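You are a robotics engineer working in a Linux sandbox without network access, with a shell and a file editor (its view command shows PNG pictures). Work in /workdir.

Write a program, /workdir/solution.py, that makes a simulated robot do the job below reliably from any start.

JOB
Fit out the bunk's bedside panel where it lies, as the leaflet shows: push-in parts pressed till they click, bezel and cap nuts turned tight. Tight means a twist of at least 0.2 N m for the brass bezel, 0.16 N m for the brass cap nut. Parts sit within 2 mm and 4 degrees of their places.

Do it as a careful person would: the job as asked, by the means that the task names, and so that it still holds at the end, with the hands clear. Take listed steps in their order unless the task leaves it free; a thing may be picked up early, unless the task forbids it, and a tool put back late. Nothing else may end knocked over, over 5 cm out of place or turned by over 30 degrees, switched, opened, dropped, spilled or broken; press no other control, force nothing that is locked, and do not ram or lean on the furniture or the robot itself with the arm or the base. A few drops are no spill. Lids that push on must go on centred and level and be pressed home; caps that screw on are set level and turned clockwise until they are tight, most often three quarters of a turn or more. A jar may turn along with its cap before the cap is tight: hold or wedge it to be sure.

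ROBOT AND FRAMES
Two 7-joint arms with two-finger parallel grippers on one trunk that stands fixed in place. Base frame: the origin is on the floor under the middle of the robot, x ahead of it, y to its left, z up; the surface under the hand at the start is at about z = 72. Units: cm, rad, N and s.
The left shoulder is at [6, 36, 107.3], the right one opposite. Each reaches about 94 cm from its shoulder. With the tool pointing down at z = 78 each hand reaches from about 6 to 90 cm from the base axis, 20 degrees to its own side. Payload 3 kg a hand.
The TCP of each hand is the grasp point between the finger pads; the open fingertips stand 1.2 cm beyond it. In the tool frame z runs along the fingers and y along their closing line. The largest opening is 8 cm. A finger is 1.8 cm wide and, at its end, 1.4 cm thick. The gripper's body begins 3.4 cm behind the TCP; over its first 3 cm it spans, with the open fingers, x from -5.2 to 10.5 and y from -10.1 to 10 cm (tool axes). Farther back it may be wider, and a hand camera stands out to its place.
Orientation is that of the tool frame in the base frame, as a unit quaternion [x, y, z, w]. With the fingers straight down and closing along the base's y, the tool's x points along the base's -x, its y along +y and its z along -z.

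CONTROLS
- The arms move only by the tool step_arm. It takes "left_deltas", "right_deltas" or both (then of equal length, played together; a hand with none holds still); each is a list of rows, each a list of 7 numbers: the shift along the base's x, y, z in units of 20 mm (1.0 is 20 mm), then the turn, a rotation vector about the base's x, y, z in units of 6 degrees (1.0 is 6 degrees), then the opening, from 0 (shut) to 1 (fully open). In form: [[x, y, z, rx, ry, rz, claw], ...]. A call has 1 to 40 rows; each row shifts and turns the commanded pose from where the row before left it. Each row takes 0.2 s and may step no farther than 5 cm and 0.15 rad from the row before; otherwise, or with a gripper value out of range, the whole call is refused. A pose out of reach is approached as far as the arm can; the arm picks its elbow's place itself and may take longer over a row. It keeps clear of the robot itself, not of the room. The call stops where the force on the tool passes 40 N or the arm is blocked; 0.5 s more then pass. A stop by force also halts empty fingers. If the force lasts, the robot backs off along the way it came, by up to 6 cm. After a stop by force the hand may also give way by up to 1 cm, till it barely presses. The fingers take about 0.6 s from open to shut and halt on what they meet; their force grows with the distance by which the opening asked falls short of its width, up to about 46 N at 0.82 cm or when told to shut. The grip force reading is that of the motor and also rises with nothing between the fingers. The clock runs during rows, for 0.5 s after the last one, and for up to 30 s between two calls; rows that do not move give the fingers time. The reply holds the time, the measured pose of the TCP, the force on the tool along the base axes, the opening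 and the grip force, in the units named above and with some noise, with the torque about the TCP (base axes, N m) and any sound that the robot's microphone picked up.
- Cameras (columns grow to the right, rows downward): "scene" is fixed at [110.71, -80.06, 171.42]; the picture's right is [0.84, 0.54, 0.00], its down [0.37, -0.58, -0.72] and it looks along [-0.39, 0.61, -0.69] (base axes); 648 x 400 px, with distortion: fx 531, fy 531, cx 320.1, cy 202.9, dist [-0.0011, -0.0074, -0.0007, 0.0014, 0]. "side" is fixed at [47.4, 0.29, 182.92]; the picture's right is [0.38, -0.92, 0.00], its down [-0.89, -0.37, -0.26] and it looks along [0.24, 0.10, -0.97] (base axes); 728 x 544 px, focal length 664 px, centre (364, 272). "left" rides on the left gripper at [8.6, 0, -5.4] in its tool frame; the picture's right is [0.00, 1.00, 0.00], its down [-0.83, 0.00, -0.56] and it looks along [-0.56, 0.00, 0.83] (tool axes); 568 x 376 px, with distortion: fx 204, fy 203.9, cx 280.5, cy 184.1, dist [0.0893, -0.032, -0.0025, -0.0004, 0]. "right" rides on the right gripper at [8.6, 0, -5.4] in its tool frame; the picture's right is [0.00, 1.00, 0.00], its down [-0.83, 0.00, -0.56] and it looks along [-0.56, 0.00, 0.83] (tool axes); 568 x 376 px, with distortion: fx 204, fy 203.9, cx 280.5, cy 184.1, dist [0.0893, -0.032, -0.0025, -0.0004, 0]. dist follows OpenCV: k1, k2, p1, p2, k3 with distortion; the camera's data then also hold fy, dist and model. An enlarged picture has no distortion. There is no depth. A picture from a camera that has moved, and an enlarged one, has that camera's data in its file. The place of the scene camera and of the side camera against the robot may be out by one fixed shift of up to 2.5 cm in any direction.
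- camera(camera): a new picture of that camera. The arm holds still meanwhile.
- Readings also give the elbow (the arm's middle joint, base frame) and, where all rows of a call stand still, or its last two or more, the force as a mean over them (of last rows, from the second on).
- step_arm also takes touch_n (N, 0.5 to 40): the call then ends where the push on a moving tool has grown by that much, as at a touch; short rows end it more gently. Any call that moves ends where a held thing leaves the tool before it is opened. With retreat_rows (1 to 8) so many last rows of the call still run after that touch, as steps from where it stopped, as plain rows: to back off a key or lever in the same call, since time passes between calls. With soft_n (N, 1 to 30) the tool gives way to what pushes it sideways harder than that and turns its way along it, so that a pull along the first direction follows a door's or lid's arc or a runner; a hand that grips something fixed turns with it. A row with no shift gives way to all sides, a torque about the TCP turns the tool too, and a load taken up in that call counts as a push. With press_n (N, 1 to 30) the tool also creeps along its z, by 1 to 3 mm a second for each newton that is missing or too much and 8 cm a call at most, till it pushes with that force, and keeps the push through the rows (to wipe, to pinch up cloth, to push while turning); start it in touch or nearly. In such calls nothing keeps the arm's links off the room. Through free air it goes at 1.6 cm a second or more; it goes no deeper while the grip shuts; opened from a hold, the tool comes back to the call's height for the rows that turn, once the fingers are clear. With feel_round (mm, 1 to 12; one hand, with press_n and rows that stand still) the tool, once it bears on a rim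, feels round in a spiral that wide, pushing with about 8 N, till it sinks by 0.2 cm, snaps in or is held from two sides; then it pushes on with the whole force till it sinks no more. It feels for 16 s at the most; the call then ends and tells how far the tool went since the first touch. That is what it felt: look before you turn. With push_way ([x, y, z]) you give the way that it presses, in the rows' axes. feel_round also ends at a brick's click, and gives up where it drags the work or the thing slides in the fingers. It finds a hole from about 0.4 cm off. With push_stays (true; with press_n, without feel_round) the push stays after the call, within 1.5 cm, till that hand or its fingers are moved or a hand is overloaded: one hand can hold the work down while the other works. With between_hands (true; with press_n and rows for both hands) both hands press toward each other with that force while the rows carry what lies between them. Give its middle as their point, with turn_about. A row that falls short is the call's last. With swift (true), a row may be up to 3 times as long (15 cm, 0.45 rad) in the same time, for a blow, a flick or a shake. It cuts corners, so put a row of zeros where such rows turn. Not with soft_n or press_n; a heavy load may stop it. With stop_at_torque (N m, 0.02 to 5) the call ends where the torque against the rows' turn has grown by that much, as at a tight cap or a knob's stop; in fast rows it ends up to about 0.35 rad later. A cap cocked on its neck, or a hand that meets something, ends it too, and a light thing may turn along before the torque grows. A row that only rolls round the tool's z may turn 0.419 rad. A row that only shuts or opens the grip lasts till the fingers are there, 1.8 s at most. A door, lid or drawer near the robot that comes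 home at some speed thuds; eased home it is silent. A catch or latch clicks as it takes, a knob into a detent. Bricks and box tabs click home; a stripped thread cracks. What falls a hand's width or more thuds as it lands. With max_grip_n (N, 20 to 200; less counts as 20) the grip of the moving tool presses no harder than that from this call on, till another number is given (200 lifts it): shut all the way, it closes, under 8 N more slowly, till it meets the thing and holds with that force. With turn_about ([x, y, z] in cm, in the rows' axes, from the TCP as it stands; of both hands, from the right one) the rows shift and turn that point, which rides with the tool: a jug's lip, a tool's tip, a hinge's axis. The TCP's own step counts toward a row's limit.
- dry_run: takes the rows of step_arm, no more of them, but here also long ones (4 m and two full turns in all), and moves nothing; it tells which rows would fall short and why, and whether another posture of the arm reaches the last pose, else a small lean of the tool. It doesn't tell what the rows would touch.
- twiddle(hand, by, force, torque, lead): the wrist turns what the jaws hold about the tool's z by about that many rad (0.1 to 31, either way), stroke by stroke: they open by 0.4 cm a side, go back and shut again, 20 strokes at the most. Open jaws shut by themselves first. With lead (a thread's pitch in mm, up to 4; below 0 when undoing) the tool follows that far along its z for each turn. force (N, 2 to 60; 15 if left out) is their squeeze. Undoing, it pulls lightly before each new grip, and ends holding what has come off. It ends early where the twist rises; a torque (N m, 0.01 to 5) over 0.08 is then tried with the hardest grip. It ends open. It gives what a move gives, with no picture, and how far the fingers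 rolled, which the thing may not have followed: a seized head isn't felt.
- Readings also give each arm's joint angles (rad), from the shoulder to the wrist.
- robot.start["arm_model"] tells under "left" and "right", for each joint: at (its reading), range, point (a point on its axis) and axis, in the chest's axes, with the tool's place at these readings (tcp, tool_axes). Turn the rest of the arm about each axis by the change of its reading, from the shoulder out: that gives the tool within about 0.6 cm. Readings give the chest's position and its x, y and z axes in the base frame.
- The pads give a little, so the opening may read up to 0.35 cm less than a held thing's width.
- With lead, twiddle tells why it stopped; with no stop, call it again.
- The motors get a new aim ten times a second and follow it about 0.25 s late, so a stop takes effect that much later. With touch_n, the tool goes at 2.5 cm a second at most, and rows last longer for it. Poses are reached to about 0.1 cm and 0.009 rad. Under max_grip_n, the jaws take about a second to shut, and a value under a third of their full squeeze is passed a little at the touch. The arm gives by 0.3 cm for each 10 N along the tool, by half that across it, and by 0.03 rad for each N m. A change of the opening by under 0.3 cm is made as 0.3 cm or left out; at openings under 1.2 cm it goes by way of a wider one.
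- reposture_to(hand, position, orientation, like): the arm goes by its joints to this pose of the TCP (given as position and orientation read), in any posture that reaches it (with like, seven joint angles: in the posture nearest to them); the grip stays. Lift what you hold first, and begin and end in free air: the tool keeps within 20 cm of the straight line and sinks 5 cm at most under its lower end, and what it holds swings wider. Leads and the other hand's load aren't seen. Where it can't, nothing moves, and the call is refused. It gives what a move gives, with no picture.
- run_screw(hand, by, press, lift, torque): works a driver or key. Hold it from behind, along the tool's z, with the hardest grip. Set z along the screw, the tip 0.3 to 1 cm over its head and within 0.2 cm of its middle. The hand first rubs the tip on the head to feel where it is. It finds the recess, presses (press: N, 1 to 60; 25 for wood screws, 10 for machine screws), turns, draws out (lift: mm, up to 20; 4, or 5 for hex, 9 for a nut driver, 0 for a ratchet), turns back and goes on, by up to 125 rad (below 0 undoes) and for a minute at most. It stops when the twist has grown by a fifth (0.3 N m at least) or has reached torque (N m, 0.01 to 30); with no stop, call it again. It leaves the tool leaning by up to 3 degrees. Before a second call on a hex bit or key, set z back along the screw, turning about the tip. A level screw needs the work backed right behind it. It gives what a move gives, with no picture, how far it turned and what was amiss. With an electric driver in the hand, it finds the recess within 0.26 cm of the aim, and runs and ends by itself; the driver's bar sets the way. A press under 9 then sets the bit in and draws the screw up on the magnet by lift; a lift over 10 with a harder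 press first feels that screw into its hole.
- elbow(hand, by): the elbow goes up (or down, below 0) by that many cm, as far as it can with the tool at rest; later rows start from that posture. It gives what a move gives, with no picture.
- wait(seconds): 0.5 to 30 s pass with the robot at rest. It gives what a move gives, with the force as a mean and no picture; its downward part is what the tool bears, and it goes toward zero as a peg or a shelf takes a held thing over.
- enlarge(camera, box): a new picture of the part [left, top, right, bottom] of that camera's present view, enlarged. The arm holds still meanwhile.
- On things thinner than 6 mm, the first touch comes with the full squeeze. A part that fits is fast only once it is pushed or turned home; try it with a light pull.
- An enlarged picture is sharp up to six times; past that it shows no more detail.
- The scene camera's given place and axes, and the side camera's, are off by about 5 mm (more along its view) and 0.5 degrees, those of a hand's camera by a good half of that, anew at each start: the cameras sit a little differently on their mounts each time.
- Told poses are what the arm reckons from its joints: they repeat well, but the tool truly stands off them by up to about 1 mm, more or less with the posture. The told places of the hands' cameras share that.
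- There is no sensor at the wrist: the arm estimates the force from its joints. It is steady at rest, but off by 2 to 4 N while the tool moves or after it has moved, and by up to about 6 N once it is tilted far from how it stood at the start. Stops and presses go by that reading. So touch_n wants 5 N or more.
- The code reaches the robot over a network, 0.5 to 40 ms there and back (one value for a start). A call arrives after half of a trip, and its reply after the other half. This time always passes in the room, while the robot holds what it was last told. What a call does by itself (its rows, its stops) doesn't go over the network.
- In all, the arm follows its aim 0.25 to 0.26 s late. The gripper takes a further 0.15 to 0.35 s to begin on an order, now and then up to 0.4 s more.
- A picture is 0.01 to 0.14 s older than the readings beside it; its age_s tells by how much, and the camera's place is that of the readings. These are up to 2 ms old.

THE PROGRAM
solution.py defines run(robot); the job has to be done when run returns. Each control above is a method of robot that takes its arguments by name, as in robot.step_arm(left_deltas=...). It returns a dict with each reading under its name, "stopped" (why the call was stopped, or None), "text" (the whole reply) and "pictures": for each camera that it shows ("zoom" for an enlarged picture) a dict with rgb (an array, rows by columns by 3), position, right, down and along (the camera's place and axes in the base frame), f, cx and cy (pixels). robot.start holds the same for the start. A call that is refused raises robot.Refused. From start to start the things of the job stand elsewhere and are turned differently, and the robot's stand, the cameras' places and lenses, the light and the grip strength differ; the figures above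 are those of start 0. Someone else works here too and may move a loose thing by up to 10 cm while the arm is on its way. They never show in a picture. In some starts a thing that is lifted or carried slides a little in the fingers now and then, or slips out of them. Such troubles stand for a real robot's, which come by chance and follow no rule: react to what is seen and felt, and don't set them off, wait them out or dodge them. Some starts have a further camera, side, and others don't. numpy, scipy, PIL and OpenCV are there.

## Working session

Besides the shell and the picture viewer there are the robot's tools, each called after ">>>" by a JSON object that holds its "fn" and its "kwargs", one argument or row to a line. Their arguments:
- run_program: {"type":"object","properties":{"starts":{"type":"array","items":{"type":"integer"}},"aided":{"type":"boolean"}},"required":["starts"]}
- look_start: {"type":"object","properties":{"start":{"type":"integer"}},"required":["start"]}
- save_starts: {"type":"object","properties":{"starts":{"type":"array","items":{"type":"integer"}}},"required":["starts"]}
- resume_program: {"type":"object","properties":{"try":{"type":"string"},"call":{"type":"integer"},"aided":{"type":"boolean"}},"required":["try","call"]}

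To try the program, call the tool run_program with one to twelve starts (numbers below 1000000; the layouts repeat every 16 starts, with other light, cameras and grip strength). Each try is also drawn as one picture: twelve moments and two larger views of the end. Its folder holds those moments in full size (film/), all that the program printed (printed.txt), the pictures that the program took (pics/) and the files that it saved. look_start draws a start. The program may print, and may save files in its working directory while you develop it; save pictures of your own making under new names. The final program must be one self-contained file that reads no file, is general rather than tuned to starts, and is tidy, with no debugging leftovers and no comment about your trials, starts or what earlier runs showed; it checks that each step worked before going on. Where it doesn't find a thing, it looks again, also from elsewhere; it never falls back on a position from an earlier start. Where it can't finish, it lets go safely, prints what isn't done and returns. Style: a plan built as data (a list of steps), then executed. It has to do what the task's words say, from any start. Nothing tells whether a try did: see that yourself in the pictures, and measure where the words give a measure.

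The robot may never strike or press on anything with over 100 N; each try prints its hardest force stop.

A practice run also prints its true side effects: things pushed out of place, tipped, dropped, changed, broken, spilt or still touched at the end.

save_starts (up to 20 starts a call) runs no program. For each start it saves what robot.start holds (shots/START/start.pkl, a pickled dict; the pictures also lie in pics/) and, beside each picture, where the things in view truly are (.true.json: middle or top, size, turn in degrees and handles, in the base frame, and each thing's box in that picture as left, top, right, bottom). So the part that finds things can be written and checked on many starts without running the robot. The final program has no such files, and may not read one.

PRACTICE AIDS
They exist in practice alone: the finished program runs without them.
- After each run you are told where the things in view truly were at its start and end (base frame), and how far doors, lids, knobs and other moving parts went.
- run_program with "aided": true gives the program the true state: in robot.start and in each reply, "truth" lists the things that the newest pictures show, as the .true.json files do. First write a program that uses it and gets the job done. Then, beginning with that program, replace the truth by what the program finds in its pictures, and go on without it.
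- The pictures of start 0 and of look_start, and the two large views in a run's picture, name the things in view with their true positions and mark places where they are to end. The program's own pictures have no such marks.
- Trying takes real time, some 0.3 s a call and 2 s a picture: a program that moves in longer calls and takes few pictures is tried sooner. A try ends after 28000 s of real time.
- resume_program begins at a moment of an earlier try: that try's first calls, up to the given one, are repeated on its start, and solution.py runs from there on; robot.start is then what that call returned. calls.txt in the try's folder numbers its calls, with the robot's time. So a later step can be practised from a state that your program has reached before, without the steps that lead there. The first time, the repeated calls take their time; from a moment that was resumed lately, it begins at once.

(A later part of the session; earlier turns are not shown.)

>>> {"fn": "run_program", "kwargs": {
  "starts": [0,2,4,7],
  "aided": true
}}

```text
start 0: the program ran to its end; ended at 228 s after 119 calls; force stops 0; side effects: none; picture: runs/028_start0/film.png
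truly, at the start (base frame, cm): opal lens middle [58.6, 42.6, 72.6], turned -104.0 degrees; ledge board middle [83.4, 38.5, 74.9], turned -90.0 degrees; book bar middle [56.7, 7.1, 72.5], turned 81.0 degrees; light can middle [67.7, 53.1, 73.9], turned -85.0 degrees; lamp module middle [90.2, 36.6, 73.4], turned 118.0 degrees; brass bezel middle [58.5, 33.9, 73.5], turned -46.0 degrees; mounting frame middle [63.4, -19.8, 73.7], turned 95.0 degrees; rocker insert middle [88.7, -9.1, 72.8], turned 8.0 degrees; charging insert middle [56.7, -28.8, 73.0], turned 135.0 degrees; dimmer insert middle [87.4, -22.7, 73.2], turned 33.0 degrees; switch cover middle [65.4, -34.6, 72.6], turned -88.0 degrees; dimmer knob middle [56.8, -36.3, 72.8], turned 116.0 degrees; left ledge bracket middle [75.9, 43.5, 76.7], turned -90.0 degrees; brass cap nut middle [85.6, -29.9, 72.9], turned 103.0 degrees; right ledge bracket middle [75.9, 33.5, 76.7], turned -90.0 degrees; brass cap nut middle [55.3, -9.9, 72.9], turned 173.0 degrees
truly, at the end (base frame, cm): opal lens middle [58.6, 42.6, 72.6], turned -104.0 degrees; ledge board middle [83.4, 38.5, 74.9], turned -90.0 degrees; book bar middle [56.7, 7.1, 72.5], turned 81.0 degrees; light can middle [67.7, 53.1, 73.9], turned -85.0 degrees; lamp module middle [90.2, 36.6, 73.4], turned 118.0 degrees; brass bezel middle [58.5, 33.9, 73.5], turned -46.0 degrees; mounting frame middle [72.9, -9.4, 76.8], turned -161.0 degrees; rocker insert middle [58.0, -22.3, 72.8], turned 64.0 degrees; charging insert middle [56.7, -28.8, 73.0], turned 135.0 degrees; dimmer insert middle [87.4, -22.7, 73.2], turned 33.0 degrees; switch cover middle [65.4, -34.6, 72.6], turned -88.0 degrees; dimmer knob middle [56.8, -36.3, 72.8], turned 116.0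 degrees; left ledge bracket middle [75.9, 43.5, 76.7], turned -90.0 degrees; brass cap nut middle [85.6, -29.9, 72.9], turned 103.0 degrees; right ledge bracket middle [75.9, 33.5, 76.7], turned -90.0 degrees; brass cap nut middle [55.3, -9.9, 72.9], turned 173.0 degrees
2334, in locate
    m = _locate(scans, part, spot, heights); DEV['verbose'] = True
  File "solution.py", line 1003, in locate
    best = best_of(judged(scans, part.name, T, 0.15, 6, 0.15, 6) for T in carving.fillings(shape, 10))
                                                                          ~~~~~~~~~~~~~~~~^^^^^^^^^^^
  File "solution.py", line 990, in fillings
    near = poses[:, None] @ motion(twists * size * (np.arange(40) > 0)[:, None])
                            ~~~~~~^^^^^^^^^^^^^^^^^^^^^^^^^^^^^^^^^^^^^^^^^^^^^^
  File "solution.py", line 67, in motion
    T[..., :3, :3] = Rotation.from_rotvec(twist[..., 3:]).as_matrix()
                     ~~~~~~~~~~~~~~~~~~~~^^^^^^^^^^^^^^^^
  File "scipy/spatial/transform/_rotation.pyx", line 1280, in scipy.spatial.transform._rotation.Rotation.from_rotvec
ValueError: Expected `rot_vec` to have shape (3,) or (N, 3), got (80, 40, 3)

calls 119 pics 60 cpu 90 {'MOVE': 2, 'TROUBLE': 1, 'SEARCH': 0, 'LOCATE': 0, 'SLID': 0, 'PRESS': 0, 'heard: pop': 0, 'at 40 N': 0}

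start 2: the program ran to its end; ended at 201 s after 101 calls; force stops 0; side effects: none; picture: runs/028_start2/film.png
truly, at the start (base frame, cm): opal lens middle [65.9, 32.0, 72.6], turned -111.0 degrees; ledge board middle [83.4, 38.5, 74.9], turned -90.0 degrees; book bar middle [55.2, -0.7, 72.5], turned -90.0 degrees; light can middle [58.0, 34.0, 73.9], turned 3.0 degrees; lamp module middle [76.4, 53.9, 73.4], turned 16.0 degrees; brass bezel middle [62.2, 45.8, 73.5], turned 13.0 degrees; mounting frame middle [56.0, -24.7, 73.7], turned -80.0 degrees; rocker insert middle [87.9, -18.1, 72.8], turned 126.0 degrees; charging insert middle [57.7, -14.7, 73.0], turned 178.0 degrees; dimmer insert middle [87.8, -6.0, 73.2], turned 156.0 degrees; switch cover middle [65.1, -23.6, 72.6], turned -83.0 degrees; dimmer knob middle [87.6, -32.1, 72.8], turned 90.0 degrees; left ledge bracket middle [75.9, 43.5, 76.7], turned -90.0 degrees; brass cap nut middle [87.7, -38.0, 72.9], turned 88.0 degrees; right ledge bracket middle [75.9, 33.5, 76.7], turned -90.0 degrees; brass cap nut middle [77.1, -33.1, 72.9], turned 178.0 degrees
truly, at the end (base frame, cm): opal lens middle [65.9, 32.0, 72.6], turned -111.0 degrees; ledge board middle [83.4, 38.5, 74.9], turned -90.0 degrees; book bar middle [55.2, -0.7, 72.5], turned -90.0 degrees; light can middle [58.0, 34.0, 73.9], turned 3.0 degrees; lamp module middle [76.4, 53.9, 73.4], turned 16.0 degrees; brass bezel middle [62.2, 45.8, 73.5], turned 13.0 degrees; mounting frame middle [56.0, -24.7, 73.7], turned -80.0 degrees; rocker insert middle [87.9, -18.1, 72.8], turned 126.0 degrees; charging insert middle [57.7, -14.7, 73.0], turned 178.0 degrees; dimmer insert middle [79.1, -7.0, 76.3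], turned 162.0 degrees; switch cover middle [65.1, -23.6, 72.6], turned -83.0 degrees; dimmer knob middle [87.6, -32.1, 72.8], turned 90.0 degrees; left ledge bracket middle [75.9, 43.5, 76.7], turned -90.0 degrees; brass cap nut middle [87.7, -38.0, 72.9], turned 88.0 degrees; right ledge bracket middle [75.9, 33.5, 76.7], turned -90.0 degrees; brass cap nut middle [77.1, -33.1, 72.9], turned 178.0 degrees
2334, in locate
    m = _locate(scans, part, spot, heights); DEV['verbose'] = True
  File "solution.py", line 1003, in locate
    best = best_of(judged(scans, part.name, T, 0.15, 6, 0.15, 6) for T in carving.fillings(shape, 10))
                                                                          ~~~~~~~~~~~~~~~~^^^^^^^^^^^
  File "solution.py", line 990, in fillings
    near = poses[:, None] @ motion(twists * size * (np.arange(40) > 0)[:, None])
                            ~~~~~~^^^^^^^^^^^^^^^^^^^^^^^^^^^^^^^^^^^^^^^^^^^^^^
  File "solution.py", line 67, in motion
    T[..., :3, :3] = Rotation.from_rotvec(twist[..., 3:]).as_matrix()
                     ~~~~~~~~~~~~~~~~~~~~^^^^^^^^^^^^^^^^
  File "scipy/spatial/transform/_rotation.pyx", line 1280, in scipy.spatial.transform._rotation.Rotation.from_rotvec
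ValueError: Expected `rot_vec` to have shape (3,) or (N, 3), got (80, 40, 3)

calls 101 pics 58 cpu 90 {'MOVE': 2, 'TROUBLE': 1, 'SEARCH': 0, 'LOCATE': 0, 'SLID': 0, 'PRESS': 0, 'heard: pop': 0, 'at 40 N': 0}

start 4: the program ran to its end; ended at 191 s after 106 calls; force stops 0; side effects: none; picture: runs/028_start4/film.png
truly, at the start (base frame, cm): opal lens middle [65.0, 32.4, 72.6], turned -151.0 degrees; ledge board middle [83.4, 38.5, 74.9], turned -90.0 degrees; book bar middle [56.2, 3.2, 72.5], turned -94.0 degrees; light can middle [55.3, 35.4, 73.9], turned 91.0 degrees; lamp module middle [54.7, 24.8, 73.4], turned -133.0 degrees; brass bezel middle [70.0, 54.1, 73.5], turned -57.0 degrees; mounting frame middle [80.2, -41.1, 73.7], turned 83.0 degrees; rocker insert middle [62.1, -30.0, 72.8], turned 47.0 degrees; charging insert middle [70.4, -43.3, 73.0], turned -5.0 degrees; dimmer insert middle [60.4, -35.7, 73.2], turned 107.0 degrees; switch cover middle [70.5, -21.4, 72.6], turned 3.0 degrees; dimmer knob middle [71.6, -29.5, 72.8], turned -53.0 degrees; left ledge bracket middle [75.9, 43.5, 76.7], turned -90.0 degrees; brass cap nut middle [57.3, -14.2, 72.9], turned 9.0 degrees; right ledge bracket middle [75.9, 33.5, 76.7], turned -90.0 degrees; brass cap nut middle [69.9, -14.9, 72.9], turned 32.0 degrees
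truly, at the end (base frame, cm): opal lens middle [65.0, 32.4, 72.6], turned -151.0 degrees; ledge board middle [83.4, 38.5, 74.9], turned -90.0 degrees; book bar middle [56.2, 3.2, 72.5], turned -94.0 degrees; light can middle [55.3, 35.4, 73.9], turned 91.0 degrees; lamp module middle [54.7, 24.8, 73.4], turned -133.0 degrees; brass bezel middle [70.0, 54.1, 73.5], turned -57.0 degrees; mounting frame middle [80.6, -25.3, 75.5], turned 160.0 degrees; rocker insert middle [62.1, -30.0, 72.8], turned 47.0 degrees; charging insert middle [70.4, -43.3, 73.0], turned -5.0 degrees; dimmer insert middle [60.4, -35.7, 73.2], turned 107.0 degrees; switch cover middle [70.5, -21.4, 72.6], turned 3.0 degrees; dimmer knob middle [71.6, -29.5, 72.8], turned -53.0 degrees; left ledge bracket middle [75.9, 43.5, 76.7], turned -90.0 degrees; brass cap nut middle [57.3, -14.2, 72.9], turned 9.0 degrees; right ledge bracket middle [75.9, 33.5, 76.7], turned -90.0 degrees; brass cap nut middle [69.9, -14.9, 72.9], turned 32.0 degrees
2334, in locate
    m = _locate(scans, part, spot, heights); DEV['verbose'] = True
  File "solution.py", line 1003, in locate
    best = best_of(judged(scans, part.name, T, 0.15, 6, 0.15, 6) for T in carving.fillings(shape, 10))
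                                                                          ~~~~~~~~~~~~~~~~^^^^^^^^^^^
  File "solution.py", line 990, in fillings
    near = poses[:, None] @ motion(twists * size * (np.arange(40) > 0)[:, None])
                            ~~~~~~^^^^^^^^^^^^^^^^^^^^^^^^^^^^^^^^^^^^^^^^^^^^^^
  File "solution.py", line 67, in motion
    T[..., :3, :3] = Rotation.from_rotvec(twist[..., 3:]).as_matrix()
                     ~~~~~~~~~~~~~~~~~~~~^^^^^^^^^^^^^^^^
  File "scipy/spatial/transform/_rotation.pyx", line 1280, in scipy.spatial.transform._rotation.Rotation.from_rotvec
ValueError: Expected `rot_vec` to have shape (3,) or (N, 3), got (80, 40, 3)

calls 106 pics 63 cpu 82 {'MOVE': 1, 'TROUBLE': 1, 'SEARCH': 0, 'LOCATE': 0, 'SLID': 0, 'PRESS': 0, 'heard: pop': 0, 'at 40 N': 0}

start 7: the program ran to its end; ended at 186 s after 105 calls; force stops 0; side effects: none; picture: runs/028_start7/film.png
truly, at the start (base frame, cm): opal lens middle [90.5, 35.6, 72.6], turned -49.0 degrees; ledge board middle [83.4, 38.5, 74.9], turned -90.0 degrees; book bar middle [56.3, 9.1, 72.5], turned -92.0 degrees; light can middle [61.7, 50.2, 73.9], turned -112.0 degrees; lamp module middle [56.4, 24.5, 73.4], turned -96.0 degrees; brass bezel middle [62.0, 34.3, 73.5], turned -172.0 degrees; mounting frame middle [59.0, -43.2, 73.7], turned 33.0 degrees; rocker insert middle [57.9, -23.0, 72.8], turned -9.0 degrees; charging insert middle [70.1, -38.4, 73.0], turned 12.0 degrees; dimmer insert middle [60.2, -33.4, 73.2], turned -153.0 degrees; switch cover middle [78.8, -39.0, 72.6], turned -90.0 degrees; dimmer knob middle [62.9, -25.7, 72.8], turned 148.0 degrees; left ledge bracket middle [75.9, 43.5, 76.7], turned -90.0 degrees; brass cap nut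 middle [56.2, -11.7, 72.9], turned 126.0 degrees; right ledge bracket middle [75.9, 33.5, 76.7], turned -90.0 degrees; brass cap nut middle [63.2, -20.6, 72.9], turned 144.0 degrees
truly, at the end (base frame, cm): opal lens middle [90.5, 35.6, 72.6], turned -49.0 degrees; ledge board middle [83.4, 38.5, 74.9], turned -90.0 degrees; book bar middle [56.3, 9.1, 72.5], turned -92.0 degrees; light can middle [61.7, 50.2, 73.9], turned -112.0 degrees; lamp module middle [56.4, 24.5, 73.4], turned -96.0 degrees; brass bezel middle [62.0, 34.3, 73.5], turned -172.0 degrees; mounting frame middle [68.7, -20.5, 73.7], turned -58.0 degrees; rocker insert middle [57.9, -23.0, 72.8], turned -9.0 degrees; charging insert middle [70.1, -38.4, 73.0], turned 12.0 degrees; dimmer insert middle [60.2, -33.4, 73.2], turned -153.0 degrees; switch cover middle [78.8, -39.0, 72.6], turned -90.0 degrees; dimmer knob middle [62.9, -25.7, 72.8], turned 148.0 degrees; left ledge bracket middle [75.9, 43.5, 76.7], turned -90.0 degrees; brass cap nut middle [56.2, -11.7, 72.9], turned 126.0 degrees; right ledge bracket middle [75.9, 33.5, 76.7], turned -90.0 degrees; brass cap nut middle [63.2, -20.6, 72.9], turned 144.0 degrees
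2334, in locate
    m = _locate(scans, part, spot, heights); DEV['verbose'] = True
  File "solution.py", line 1003, in locate
    best = best_of(judged(scans, part.name, T, 0.15, 6, 0.15, 6) for T in carving.fillings(shape, 10))
                                                                          ~~~~~~~~~~~~~~~~^^^^^^^^^^^
  File "solution.py", line 990, in fillings
    near = poses[:, None] @ motion(twists * size * (np.arange(40) > 0)[:, None])
                            ~~~~~~^^^^^^^^^^^^^^^^^^^^^^^^^^^^^^^^^^^^^^^^^^^^^^
  File "solution.py", line 67, in motion
    T[..., :3, :3] = Rotation.from_rotvec(twist[..., 3:]).as_matrix()
                     ~~~~~~~~~~~~~~~~~~~~^^^^^^^^^^^^^^^^
  File "scipy/spatial/transform/_rotation.pyx", line 1280, in scipy.spatial.transform._rotation.Rotation.from_rotvec
ValueError: Expected `rot_vec` to have shape (3,) or (N, 3), got (80, 40, 3)

calls 105 pics 63 cpu 81 {'MOVE': 1, 'TROUBLE': 1, 'SEARCH': 0, 'LOCATE': 0, 'SLID': 0, 'PRESS': 0, 'heard: pop': 0, 'at 40 N': 0}
```

```bash
cd /workdir; ls; wc -l src/*.py; cat /tmp/plan.txt | tail -30; ls runs | tail -15
```

```text
dev
pics
runs
shots
solution.py
src
start0
   272 src/a_geom.py
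   149 src/b_parts.py
    41 src/b_plan.py
   260 src/c_vision.py
   300 src/d_world.py
   172 src/e_arm.py
   366 src/f_planner.py
   200 src/g_bench.py
   167 src/h_hands.py
   300 src/i_fitting.py
  2227 total
  7 ledge board  l g[0.  0.  4.3] w1.00 | [83.4 23.5 76.7] yaw-90 tilt0 slack1.62 -> put [66.  20.5 76.3] yaw-120 tilt0 slack17.76 cost 10.6 8.6s
  7 opal lens    l g[-0.   0.   1.9] w4.60 | [91.7 24.6 73.9] yaw136 tilt-45 slack0.44 -> put [70.5 -0.5 77.1] yaw-153 tilt-45 slack9.01 cost 15.9 ROUGH 2.4s
  12 book bar     l g[-5.   0.   1.6] w1.80 | [56.1 -1.5 73.6] yaw-102 tilt0 slack16.56 -> put [68.5 33.8 73.6] yaw-120 tilt0 slack16.63 cost 11.1 0.2s
  16 peg          r g[0.95 0.   4.  ] w1.17 | [ 67.1 -54.9  73.9] yaw-67 tilt-42 slack4.12 -> block [ 79.6 -36.5  76.4] yaw60 tilt45 slack8.81 cost 13.9 18.2s
  16 peg          r g[-0.   0.   6.3] w2.20 | [ 80.1 -35.6  78.7] yaw60 tilt0 slack6.17 -> SEAT [ 65.8 -18.5  80. ] yaw90 tilt-0 slack18.01 cost 6.2 7.0s
  17 peg          r g[ 0.95 -0.    4.  ] w1.15 | [ 72.6 -34.1  74. ] yaw-109 tilt-18 slack13.59 -> put [ 58.  -45.8  73.9] yaw-90 tilt-18 slack23.55 cost 21.0 6.8s
  17 peg          r g[0.95 0.   4.  ] w1.17 | [ 58.  -45.8  73.9] yaw90 tilt-42 slack22.64 -> block [ 79.6 -36.5  76.4] yaw60 tilt45 slack8.81 cost 13.8 6.1s
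START 10
  2 ocker insert r g[ 0.9 -0.   1.8] w2.40 | [ 74.1 -27.1  73.7] yaw92 tilt30 slack9.59 -> put [ 63.4 -20.3  77. ] yaw-60 tilt-60 slack9.98 cost 12.9 9.0s
  3 rging insert r g[0.9 0.  1.8] w2.00 | [ 55.7 -26.3  73.9] yaw77 tilt30 slack26.36 -> put [ 63.4 -20.3  77. ] yaw-60 tilt-60 slack9.98 cost 11.9 9.8s
  4 immer insert r g[0.9 0.  2.3] w2.36 | [ 88.7 -31.6  74.1] yaw55 tilt30 slack1.20 -> put [ 63.4 -20.3  77.4] yaw-60 tilt-60 slack10.11 cost 12.0 9.0s
  10 book bar     l g[ 0.  -0.   2.2] w0.00 | [57.9 -6.8 74.2] yaw-0 tilt-0 slack12.18 -> DRAG [56.4 -5.5 74.2] yaw-0 tilt-0 slack14.13 cost 9.7 ROUGH 1.8s
  no pose peg
  no pose peg
START 13
  2 ocker insert r g[ 0.9 -0.   1.8] w2.40 | [ 75.  -42.8  73.7] yaw62 tilt30 slack11.11 -> put [ 63.4 -20.3  77. ] yaw-60 tilt-60 slack9.98 cost 12.1 8.1s
  3 rging insert r g[0.9  0.   1.45] w2.90 | [ 81.6 -49.4  73.9] yaw88 tilt-0 slack2.79 -> put [ 63.  -11.5  77.1] yaw-0 tilt-0 slack17.86 cost 16.5 10.0s
  3 rging insert r g[0.9 0.  1.8] w2.00 | [ 63.  -11.8  77.1] yaw90 tilt30 slack18.39 -> put [ 63.4 -20.3  77. ] yaw-60 tilt-60 slack9.98 cost 11.7 8.7s
  4 immer insert r g[0.45 0.   1.8 ] w2.36 | [ 57.8 -50.2  73.6] yaw-31 tilt0 slack25.18 -> put [ 63.  -11.4  76.8] yaw90 tilt0 slack17.75 cost 16.6 8.7s
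  4 immer insert r g[0.9 0.  2.3] w2.36 | [ 63.  -11.9  77.2] yaw90 tilt30 slack18.44 -> put [ 63.4 -20.3  77.4] yaw-60 tilt-60 slack10.10 cost 11.6 7.2s
  no pose peg
  no pose peg
START 15
  2 ocker insert r g[0.9 0.  1.8] w2.40 | [ 56.4 -44.8  73.7] yaw36 tilt30 slack26.21 -> put [ 63.4 -15.3  77. ] yaw-60 tilt-60 slack9.83 cost 13.5 7.8s
  3 rging insert r g[0.9  0.   1.45] w2.00 | [ 70.  -24.5  73.9] yaw-59 tilt0 slack14.29 -> put [ 63.  -14.5  77.1] yaw90 tilt0 slack18.95 cost 16.4 10.0s
  3 rging insert r g[0.9 0.  1.8] w2.00 | [ 63.  -14.9  77.1] yaw90 tilt30 slack19.06 -> put [ 63.4 -15.3  77. ] yaw-60 tilt-60 slack9.83 cost 11.8 8.7s
  4 immer insert r g[0.9 0.  2.3] w2.36 | [ 58.8 -39.   74.1] yaw-1 tilt-45 slack9.36 -> put [ 63.  -15.4  77.4] yaw90 tilt45 slack18.55 cost 11.8 7.7s
  6 switch cover r g[4.99 0.3  1.7 ] w1.62 | [ 89.2 -23.5  73.7] yaw-166 tilt-30 slack2.74 -> put [65.5  1.7 76.9] yaw-90 tilt-30 slack11.98 cost 17.6 0.5s
  no pose peg
  no pose peg
024_start14
025_start16
025_start17
025_start19
025_start21
025_start25
025_start26
025_start29
025_start31
026_start29
027_start26
028_start0
028_start2
028_start4
028_start7
```

```bash
cd /workdir; cat src/a_geom.py src/d_world.py
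```

```text
import itertools
import re
from contextlib import suppress
from dataclasses import dataclass, field, replace
from functools import cache, cached_property

import cv2
import numpy as np
from scipy.spatial.transform import Rotation

# ---------------------------------------------------------------- geometry

X, Y, Z = np.eye(3)


def unit(v):
    v = np.asarray(v, float)
    return v / np.maximum(np.linalg.norm(v, axis=-1, keepdims=True), 1e-12)


def norm(v):
    return np.linalg.norm(v, axis=-1)


def turn(axis, degrees):
    """The rotation matrix of a turn about an axis."""
    return cv2.Rodrigues(unit(axis) * np.radians(degrees))[0]


def rotvec(R):
    return Rotation.from_matrix(R).as_rotvec()


def pose(p=(0, 0, 0), R=np.eye(3)):
    T = np.eye(4)
    T[:3, :3], T[:3, 3] = R, p
    return T


def placed(x=0.0, y=0.0, z=0.0, yaw=0.0):
    return pose((x, y, z), turn(Z, yaw))


def inv(T):
    return pose(-T[:3, :3].T @ T[:3, 3], T[:3, :3].T)


def apply(T, points):
    """Points carried by one pose, or by each of a stack of poses."""
    points = np.asarray(points, float)
    shift = T[..., None, :3, 3] if points.ndim > 1 else T[..., :3, 3]
    return points @ np.swapaxes(T[..., :3, :3], -1, -2) + shift


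def shifted(T, d):
    return pose(T[:3, 3] + d, T[:3, :3])


def raised(T, dz):
    return shifted(T, dz * Z)


def motion(twist):
    """The pose made of a shift and a rotation vector, or a stack of them."""
    twist = np.asarray(twist, float)
    T = np.zeros(twist.shape[:-1] + (4, 4))
    T[..., :3, :3] = Rotation.from_rotvec(twist[..., 3:]).as_matrix()
    T[..., :3, 3], T[..., 3, 3] = twist[..., :3], 1
    return T


def angle_between(a, b):
    return np.degrees(np.arccos(np.clip((unit(a) * unit(b)).sum(-1), -1, 1)))


def heading(v):
    return np.degrees(np.arctan2(v[..., 1], v[..., 0]))


def wrapped(degrees):
    return (degrees + 180) % 360 - 180


def grid(*axes):
    return np.stack(np.meshgrid(*axes, indexing="ij"), -1).reshape(-1, len(axes)).astype(float)


def spread(low, high, step):
    """Evenly spaced values from low to high, at most a step apart."""
    return np.linspace(low, high, int(np.ceil((high - low) / step - 1e-9)) + 1)


def fractions(length, spacing, least=1):
    n = max(least, int(length / spacing + 0.437))
    return (np.arange(n) + 0.5) / n


def along(a, b, spacing):
    t = fractions(norm(b - a), spacing)[:, None]
    return a + t * (b - a), np.tile(unit(b - a), (len(t), 1))


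# ------------------------------------------------------------------ shapes

@dataclass
class Piece:
    """A box or a round piece along z, whose half sizes may taper from z0 to z1."""
    round: bool
    centre: tuple
    z0: float
    z1: float
    low: tuple
    high: tuple
    cut: bool = False
    creases: bool = True

    def half(self, z):
        t = np.clip((z - self.z0) / (self.z1 - self.z0), 0, 1)
        return [a + (b - a) * t for a, b in zip(self.low, self.high)]

    def distance(self, P):
        x, y, z = P[..., 0] - self.centre[0], P[..., 1] - self.centre[1], P[..., 2]
        a, b = self.low if self.low == self.high else self.half(z)
        side = np.hypot(x, y) - a if self.round else np.maximum(np.abs(x) - a, np.abs(y) - b)
        return np.maximum(side, np.maximum(self.z0 - z, z - self.z1))

    def span(self, origin, ray):
        """Where rays enter the piece and where they leave it."""
        x, y, z = (origin - [*self.centre, self.z0]).T
        dx, dy, dz = ray.T
        height = self.z1 - self.z0
        slopes = [(b - a) / height for a, b in zip(self.low, self.high)]
        walls = [(-dz, z), (dz, height - z)]
        enter, leave = np.full(len(ray), -1e9), np.full(len(ray), 1e9)
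        if self.round:
            r, dr = self.low[0] + slopes[0] * z, slopes[0] * dz
            a, b, c = dx * dx + dy * dy - dr * dr + 1e-14, x * dx + y * dy - r * dr, x * x + y * y - r * r
            root = np.sqrt(np.maximum(b * b - a * c, 0))
            first, second = (-b - root) / a, (-b + root) / a
            enter = np.where((a > 0) | (dr > 0), first, enter)
            leave = np.where((a > 0) | (dr < 0), second, leave)
        else:
            for p, d, half, slope in zip((x, y), (dx, dy), self.low, slopes):
                walls += [(side * d - slope * dz, half + slope * z - side * p) for side in (1, -1)]
        for rate, room in walls:
            t = room / (rate + 1e-14)
            enter = np.where(rate <= -1e-14, np.maximum(enter, t), enter)
            leave = np.where(rate > -1e-14, np.minimum(leave, t), leave)
        return enter, leave

    def corners(self, z):
        a, b = self.half(z)
        return np.array([[a, b, z], [-a, b, z], [-a, -b, z], [a, -b, z]]) + [*self.centre, 0]

    def edges(self, spacing):
        """Points on the piece's edges with their tangents."""
        if self.round:
            for z, r in ((self.z0, self.low[0]), (self.z1, self.high[0])):
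                t = 2 * np.pi * fractions(2 * np.pi * r, spacing, 12)
                c, s = np.cos(t), np.sin(t)
                yield np.c_[r * c, r * s, 0 * t + z] + [*self.centre, 0], np.c_[-s, c, 0 * t]
        else:
            low, high = self.corners(self.z0), self.corners(self.z1)
            for i in range(4):
                for a, b in ((low[i - 1], low[i]), (high[i - 1], high[i]), (low[i], high[i])):
                    yield along(a, b, spacing)

    def limbs(self, eye, spacing):
        """Points on the two lines along which a round piece turns away from the eye."""
        r0, r1 = self.low[0], self.high[0]
        e = eye - [*self.centre, self.z0]
        c = (r0 + (r1 - r0) / (self.z1 - self.z0) * e[2]) / max(np.hypot(*e[:2]), 1e-9)
        if abs(c) < 1:
            for t in np.arctan2(e[1], e[0]) + np.arccos(c) * np.array([1, -1]):
                u = np.array([np.cos(t), np.sin(t), 0])
                yield along(r0 * u + [*self.centre, self.z0], r1 * u + [*self.centre, self.z1], spacing)


def box(sx, sy, z0, z1, at=(0, 0), foot=0.0, **kind):
    """A box; its foot is smaller than its top by `foot` on every side."""
    return Piece(False, at, z0, z1, (sx / 2 - foot, sy / 2 - foot), (sx / 2, sy / 2), **kind)


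def disc(r, z0, z1, at=(0, 0), top=None, **kind):
    top = r if top is None else top
    return Piece(True, at, z0, z1, (r, r), (top, top), **kind)


def lathe(*profile, **kind):
    return [disc(r0, z0, z1, top=r1, **kind) for (z0, r0), (z1, r1) in zip(profile, profile[1:])]


class Shape:
    """A rigid thing made of pieces that are added or cut away in their order."""

    def __init__(self, *pieces, spacing=0.2):
        self.pieces, self.spacing = pieces, spacing
        self.corners = np.vstack([p.corners(z) for p in pieces if not p.cut for z in (p.z0, p.z1)])
        self.low, self.high = self.corners.min(0), self.corners.max(0)
        self.middle = (self.low + self.high) / 2
        self.radius = norm(self.high - self.low) / 2

    @cached_property
    def creases(self):
        """Points on the shape's sharp edges, with their tangents."""
        edges = [e for p in self.pieces if p.creases for e in p.edges(self.spacing)]
        P, D = (np.vstack(part) for part in zip(*edges))
        u = unit(np.cross(D, [0.31, 0.53, 0.79]))
        t = np.linspace(0, 2 * np.pi, 36, endpoint=False)[:, None, None]
        filled = (self.distance(P + 0.02 * (np.cos(t) * u + np.sin(t) * np.cross(D, u))) < 0).mean(0)
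        first = np.zeros(len(P), bool)
        first[np.unique(np.round(P, 3) + 0.0, axis=0, return_index=True)[1]] = True
        keep = first & (abs(filled - 0.5) > 0.1) & (abs(filled - 0.5) < 0.45)
        return P[keep], D[keep]

    @cached_property
    def hull(self):
        """Points on the edges of the solid pieces."""
        return np.vstack([P for p in self.pieces if not p.cut for P, _ in p.edges(0.5)])

    def distance(self, P):
        """A signed distance to the surface, below zero inside."""
        d = np.full(P.shape[:-1], 1e3)
        for piece in self.pieces:
            d = np.maximum(d, -piece.distance(P)) if piece.cut else np.minimum(d, piece.distance(P))
        return d

    def outline(self, eye):
        """Points of all creases and limbs for an eye in the shape's frame, hidden or not."""
        limbs = [e for p in self.pieces if p.round and not p.cut for e in p.limbs(eye, self.spacing)]
        limbs = [(p, d) for p, d in limbs if np.abs(self.distance(p)).max() < 0.01]
        return [np.vstack(part) for part in zip(self.creases, *limbs)]

    def cast(self, origin, ray):
        """How far unit rays go until they meet the shape."""
        origin = np.broadcast_to(origin, ray.shape)
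        to_middle = self.middle - origin
        near = (to_middle ** 2).sum(1) - np.maximum((to_middle * ray).sum(1), 0) ** 2 < self.radius ** 2
        spans = [piece.span(origin[near], ray[near]) for piece in self.pieces]
        t = np.array([span[piece.cut] for piece, span in zip(self.pieces, spans)]) + 1e-4
        solid = np.zeros(t.shape, bool)
        for piece, (enter, leave) in zip(self.pieces, spans):
            within = (t > enter) & (t < leave)
            solid = solid & ~within if piece.cut else solid | within
        depth = np.full(len(ray), np.inf)
        depth[near] = np.where(solid & (t > 0), t, np.inf).min(0)
        return depth


@dataclass(eq=False)
class Body:
    """A shape at a pose in the base frame; the pose is None while it is not known."""
    name: str
    shape: Shape
    colour: str
    pose: np.ndarray = None

    @property
    def middle(self):
        return apply(self.pose, self.shape.middle)

    def at(self, T):
        return Body(self.name, self.shape, self.colour, T)

    def cast(self, origin, ray):
        return self.shape.cast(apply(inv(self.pose), origin), ray @ self.pose[:3, :3])


def apart(a, b):
    """How far two bodies are from each other, seen from above."""
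    here, there = (apply(body.pose, body.shape.hull[::3])[:, :2] for body in (a, b))
    return norm(here[:, None] - there).min()


# --------------------------------------------------- what is known to be where

@dataclass(eq=False)
class Part(Body):
    kind: Kind = None
    step: Step = None  # the step of the plan in which it was fitted
    doubts: float = 0.0  # how much speaks for each of the ways in which it may have been mistaken
    failures: list = field(default_factory=list)  # the tool's poses in which gripping it failed
    last_seen: np.ndarray = None
    examined: bool = False  # whether its pose was found from several sides

    @property
    def fitted(self):
        return self.step is not None

    def forget(self):
        if self.pose is not None:
            self.last_seen, self.pose, self.doubts, self.examined = self.middle, None, 0.0, False


class World:
    def __init__(self):
        self.table_z = 72.0
        self.panel = Body("panel", PANEL, "panel")
        self.leaflet = Body("leaflet", LEAFLET, "paper")
        self.rack, self.block = Body("rack", RACK, "rack"), Body("peg block", BLOCK, "black")
        self.jig = Body("jig", JIG, "black")
        self.parts = [Part(step.part, KINDS[step.part].shape, KINDS[step.part].colour, kind=KINDS[step.part])
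                      for step in PLAN]

    @property
    def fixtures(self):
        return [b for b in (self.panel, self.jig, self.rack, self.block, self.leaflet) if b.pose is not None]

    def bodies(self, but=()):
        return [b for b in self.fixtures + self.parts if b.pose is not None and b not in but]

    def loose(self, name=None):
        return [p for p in self.parts if not p.fitted and name in (None, p.name)]

    def set_panel(self, T):
        self.panel.pose, self.jig.pose = T, raised(T, -PANEL_HEIGHT)
        self.table_z = self.jig.pose[2, 3]


class Scan:
    """A view held against the bodies that are known: what it shows that they do not explain."""

    def __init__(self, view, world, but=()):
        self.view, self.world, self.known = view, world, world.bodies(but)
        rows, columns = view.hues.shape[:2]
        self.uv = 2 * grid(range(rows), range(columns))[:, ::-1]
        rays = view.rays(self.uv)
        depths = np.array([(world.table_z - view.eye[2]) / np.minimum(rays[:, 2], -1e-3)]
                          + [body.cast(view.eye, rays) for body in self.known + view.hand])
        self.depth = depths.min(0).reshape(rows, columns).astype(np.float32)
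        self.hits = view.eye + self.depth[..., None] * rays.reshape(rows, columns, 3)
        label = depths.argmin(0).reshape(rows, columns)
        colours = ["table"] + [body.colour for body in self.known + view.hand]
        pixels = view.focal / np.median(self.depth) / 2
        self.kernel = np.ones((2 * int(0.2 * pixels + 1) + 1,) * 2, np.uint8)
        self.blind = self.grown(label > len(self.known))
        for i, body in enumerate(self.known, 1):
            if body is world.leaflet:
                self.blind |= self.grown(label == i)
            if body is world.panel:
                self.blind |= (label == i) & (self.hits[..., 2] < body.pose[2, 3] - 0.15)
        expected = np.zeros(view.hues.shape, bool)
        for colour in set(colours) - {"hand"}:
            expected |= self.grown(np.equal(colours, colour)[label])[..., None] & (SPEAKS[colour] > 0)
        self.odd = view.hues * ~expected * ~self.blind[..., None]
        self.open_table = label == 0

    def grown(self, mask):
        return cv2.dilate(mask.astype(np.uint8), self.kernel) > 0

    @cached_property
    def on_table(self):
        """The pixels that show the table or what stands on it."""
        x, y = self.hits[..., 0], self.hits[..., 1]
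        green = (self.view.hues[..., 0] > 0.8) & (x > 35) & (x < 120) & (abs(y) < 90) & ~self.blind
        _, label, stats, _ = cv2.connectedComponentsWithStats(green.astype(np.uint8), connectivity=4)
        large = green & (stats[label, cv2.CC_STAT_AREA] > 0.1 * stats[1:, cv2.CC_STAT_AREA].max(initial=0))
        mask = (~self.open_table).astype(np.uint8)
        if large.any():
            cv2.fillConvexPoly(mask, cv2.convexHull(cv2.findNonZero(large.astype(np.uint8))), 1)
        return cv2.erode(mask, np.ones((3, 3), np.uint8)) > 0

    def blobs(self, colours):
        """Unexplained patches that things of these colours could make, the largest first."""
        found = []
        for hue in {hue for colour in colours for hue in np.flatnonzero(SPEAKS[colour] == 1)[:1]}:
            mask = (self.odd[..., hue] > 0.5) & self.on_table
            count, label = cv2.connectedComponents(cv2.morphologyEx(mask.astype(np.uint8), cv2.MORPH_CLOSE,
                                                                    self.kernel))
            for i in range(1, count):
                where = (label == i) & mask
                area = ((2 * self.depth[where] / self.view.focal) ** 2).sum()
                if area > 0.9:
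                    found.append(Blob(hue, area, self.uv[where.ravel()], self.hits[where]))
        return sorted(found, key=lambda blob: -blob.area)

    def silhouette(self, body, count=700):
        """Points that fill a body's outline, points just around it, and the area that each stands for."""
        uv = self.view.project(apply(body.pose, body.shape.corners))
        step = np.sqrt(np.prod(np.ptp(uv, axis=0)) / count)
        us, vs = (np.arange(low - 2 * step, high + 2 * step, step) for low, high in zip(uv.min(0), uv.max(0)))
        rays = self.view.rays(grid(us, vs))
        depth = body.cast(self.view.eye, rays).reshape(len(us), len(vs)).astype(np.float32)
        inside = np.isfinite(depth)
        beside = cv2.erode(np.minimum(depth, 1e4), np.ones((5, 5), np.uint8))
        around = (beside < 1e3) & (cv2.dilate(inside.astype(np.uint8), np.ones((3, 3), np.uint8)) == 0)
        return (self.view.eye + rays[inside.ravel()] * depth[inside, None],
                self.view.eye + rays[around.ravel()] * beside[around, None],
                (step / self.view.scale(body.middle)) ** 2)

    def support(self, colour):
        """For each pixel: how it speaks for a thing of that colour, how much of it is new, and its depth."""
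        speaks = SPEAKS[colour]
        new = self.odd @ np.maximum(speaks, 0) * self.on_table
        return np.dstack([new + self.view.hues @ np.minimum(speaks, 0) * ~self.blind, new, self.depth])

    def read(self, support, P):
        """For points that nothing known hides: how their pixels speak for a thing, and how much of them is new."""
        uv = self.view.project(P)
        speaks, new, depth = np.moveaxis(sample(support, uv / 2), 2, 0)
        seen = self.view.within(uv, 0) & (norm(P - self.view.eye) < depth + 0.3)
        return speaks * seen, new * seen, seen

    def cover(self, body, support, shifts=np.zeros((1, 3)), count=700):
        """For each shift of a body: the area that speaks for it, the area in sight, and the whole area."""
        inside, around, area = self.silhouette(body, count)
        speaks, new, seen = self.read(support, np.vstack([inside, around])[None] + shifts[:, None])
        n = len(inside)
        score = speaks[:, :n].sum(1) - 0.5 * new[:, n:].sum(1)
        return score * area, seen[:, :n].sum(1) * area, n * area

    def shows(self, part):
        """Whether a part is at its place, or None where too little of that place is in sight."""
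        if not self.view.within(self.view.project(part.middle)):
            return None
        inside = self.silhouette(part)[0]
        seen = self.view.sees(inside, [body for body in self.known if body is not part])
        if seen.mean() < 0.7:
            return None
        speaks = self.view.hues @ np.maximum(SPEAKS[part.colour], 0)
        return sample(speaks, self.view.project(inside[seen])[None] / 2).mean() > 0.2


@dataclass
class Blob:
    hue: int
    area: float
    uv: np.ndarray
    behind: np.ndarray  # the points of the known surfaces that its pixels hide

    @property
    def middle(self):
        return self.behind.mean(0)

    def levels(self, world):
        """The heights of the surfaces that it may lie on."""
        tops = [world.panel.pose[2, 3]] + [b.pose[2, 3] + b.shape.high[2] for b in (world.rack, world.block)]
        shares = [(np.abs(self.behind[:, 2] - z) < 0.03).mean() for z in tops]
        return [z for z, share in zip([*tops, world.table_z], [*shares, 1.2 - sum(shares)]) if share > 0.3]


@dataclass
class Match:
    name: str
    pose: np.ndarray
    score: float
    cover: float = 0.0
    quality: float = 0.0
    in_sight: float = 0.0

    @property
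    def good(self):
        return self.quality > 0.4 and self.cover > (0.1 if self.quality > 0.7 else 0.25) and self.in_sight > 0.55


def best_of(matches):
    return max(matches, key=lambda match: match.score, default=None)


def settle_lying(views, body, others, shift=0.2, degrees=3.0, lift=0.04, lean=0.3):
    """Fits a body that lies on a level surface."""
    frame = pose(body.middle)
    return Fitter(views, [body], others, frame, twist_spread((shift, shift, lift), (lean, lean, degrees))).best()


def candidates(scan, blob, name):
    """The best few ways in which a kind of part covers a blob."""
    kind, view = KINDS[name], scan.view
    support, found = scan.support(kind.colour), []
    for z, (i, rest) in itertools.product(blob.levels(scan.world), enumerate(kind.rests)):
        spots = view.on_level(blob.uv, z + apply(rest, kind.shape.middle)[2])[:, :2]
        centre = spots.mean(0)
        reach = np.clip(np.ptp(spots, axis=0) / 2 - 0.3 * kind.shape.radius, 0.8, 5)
        step = max(0.27, np.sqrt(np.prod(reach) / 40))
        shifts = grid(*[spread(-r, r, step) for r in reach], [0])
        spins = kind.round and abs(rest[2, 2]) > 0.99
        yaws = [0] if spins else np.arange(0, 360, 15 if kind.shape.radius < 4 else 6)
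        ways = []
        for yaw in yaws:
            body = Body(name, kind.shape, kind.colour, placed(*centre, z, yaw) @ rest)
            scores = scan.cover(body, support, shifts, 250)[0]
            ways.append((scores.max(), yaw, shifted(body.pose, shifts[scores.argmax()])))
        for _ in range(4):
            if ways:
                score, yaw, T = max(ways, key=lambda way: way[0])
                found.append(Match(name, T, score))
                ways = [way for way in ways if abs(wrapped(way[1] - yaw)) > 60]
    return found


def judged(scans, name, T, *spreads):
    """A kind of part fitted by its edges from a pose on, with a score of edges and colour together."""
    kind, views = KINDS[name], [scan.view for scan in scans]
    body = Body(name, kind.shape, kind.colour, T)
    fit = settle_lying(views, body, scans[0].known, *spreads)
    body.pose = fit.move @ T
    area, seen, whole = np.mean([np.hstack(scan.cover(body, scan.support(kind.colour))) for scan in scans], 0)
    usual = angle_between(body.pose[2, :3], kind.rests[0][2, :3]) < 20
    score = fit.evidence / sum(view.scale(body.middle) for view in views) + 1.5 * area + 1.0 * usual
    return Match(name, body.pose, score, area / (seen + 0.1), fit.quality, seen / (whole + 0.1))


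def identify(scan, blob, names):
    """The kind of part and the pose that explain a blob best."""
    found = [match for name in names if SPEAKS[KINDS[name].colour][blob.hue] == 1
             for match in candidates(scan, blob, name)]
    tried = []
    for match in sorted(found, key=lambda match: -match.score):
        first = all(other.name != match.name for other in tried)
        if match.score > 0.4 and len(tried) < 14 and (first or match.score > 0.7 * tried[0].score):
            tried.append(match)
    return best_of(judged([scan], match.name, match.pose, 0.25, 5.0) for match in tried)


class Carving:
    """What several views say, cell by cell round a spot, for or against a thing of some colour being there."""
    CELLS = 72

    def __init__(self, scans, colour, spot, reach, heights):
        self.corner, self.cell = spot - reach, 2 * reach / self.CELLS
        P = self.corner + self.cell * grid(*[range(self.CELLS)] * 3).reshape(-1, self.CELLS, 3)
        votes = [scan.read(scan.support(colour), P)[0] for scan in scans]
        votes = np.where(heights.over(heights.exact, P) < -0.1, -1, (np.mean(votes, 0) + np.min(votes, 0)) / 2)
        self.votes, self.cells = votes.reshape([self.CELLS] * 3), P[votes >= 0.6 * votes.max()]

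    def rate(self, points):
        cells = np.clip(np.rint((points - self.corner) / self.cell).astype(int), 0, self.CELLS - 1)
        return self.votes[cells[..., 0], cells[..., 1], cells[..., 2]].mean(-1)

    def fillings(self, shape, count):
        """Different poses in which a shape lies best in the cells that speak for it."""
        random, centred = np.random.default_rng(0), pose(-shape.middle)
        inner = random.uniform(shape.low, shape.high, (2000, 3))
        points = np.vstack([inner[shape.distance(inner) < 0][:50], random.choice(shape.hull, 70)]) - shape.middle
        poses = motion(np.c_[np.zeros((20000, 3)), Rotation.random(20000, 0).as_rotvec()])
        poses[:, :3, 3] = random.choice(self.cells, (20000, 4)).mean(1)
        poses = poses[np.argsort(-self.rate(apply(poses, points)))[:80]]
        for size in np.geomspace(1, 0.12, 12):
            twists = random.normal(size=(len(poses), 40, 6)) * twist_spread(0.4, 40 / (1 + shape.radius))
            near = poses[:, None] @ motion(twists * size * (np.arange(40) > 0)[:, None])
            poses = near[np.arange(len(poses)), self.rate(apply(near, points)).argmax(1)]
        found = []
        for T in poses[np.argsort(-self.rate(apply(poses, points)))] @ centred:
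            if all(shape.distance(apply(inv(other) @ T, shape.hull)).max() > 0.35 for other in found):
                found.append(T)
        return found[:count]


def locate(scans, part, spot, heights):
    """The pose of a part that may lie or lean in any way near a spot."""
    shape = part.shape
    carving = Carving(scans, part.colour, spot, shape.radius + 4, heights)
    best = best_of(judged(scans, part.name, T, 0.15, 6, 0.15, 6) for T in carving.fillings(shape, 10))
    flips = [pose(shape.middle, turn(axis, 180)) @ pose(-shape.middle) for axis in (X, Y)]
    return best_of(judged(scans, part.name, best.pose @ T, 0.1, 2, 0.1, 2) for T in [np.eye(4), *flips, *part.kind.mistakes])


def find_large(scans, body, z, xs, ys, yaws):
    """The pose within these bounds at which the outline of a large body takes in most of its colour."""
    supports = [cv2.pyrDown(scan.support(body.colour)[..., 0]) for scan in scans]

    def taken_in(place):
        corners, total = apply(placed(*place[:2], z, place[2]), body.shape.corners), 0
        for scan, support in zip(scans, supports):
            outline = cv2.convexHull(np.clip(4 * scan.view.project(corners), -1e5, 1e5).astype(np.int32))
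            total += np.vdot(cv2.fillConvexPoly(np.zeros_like(support), outline, 1, shift=4), support)
        return total

    best = max(grid(spread(*xs, 2), spread(*ys, 2), spread(*yaws, 6)), key=taken_in)
    for size in (1, 1, 0.5, 0.5, 0.25):
        best = max(best + size * grid([0, -1, 1], [0, -1, 1], [0, -3, 3]), key=taken_in)
    return placed(*best[:2], z, best[2])
```

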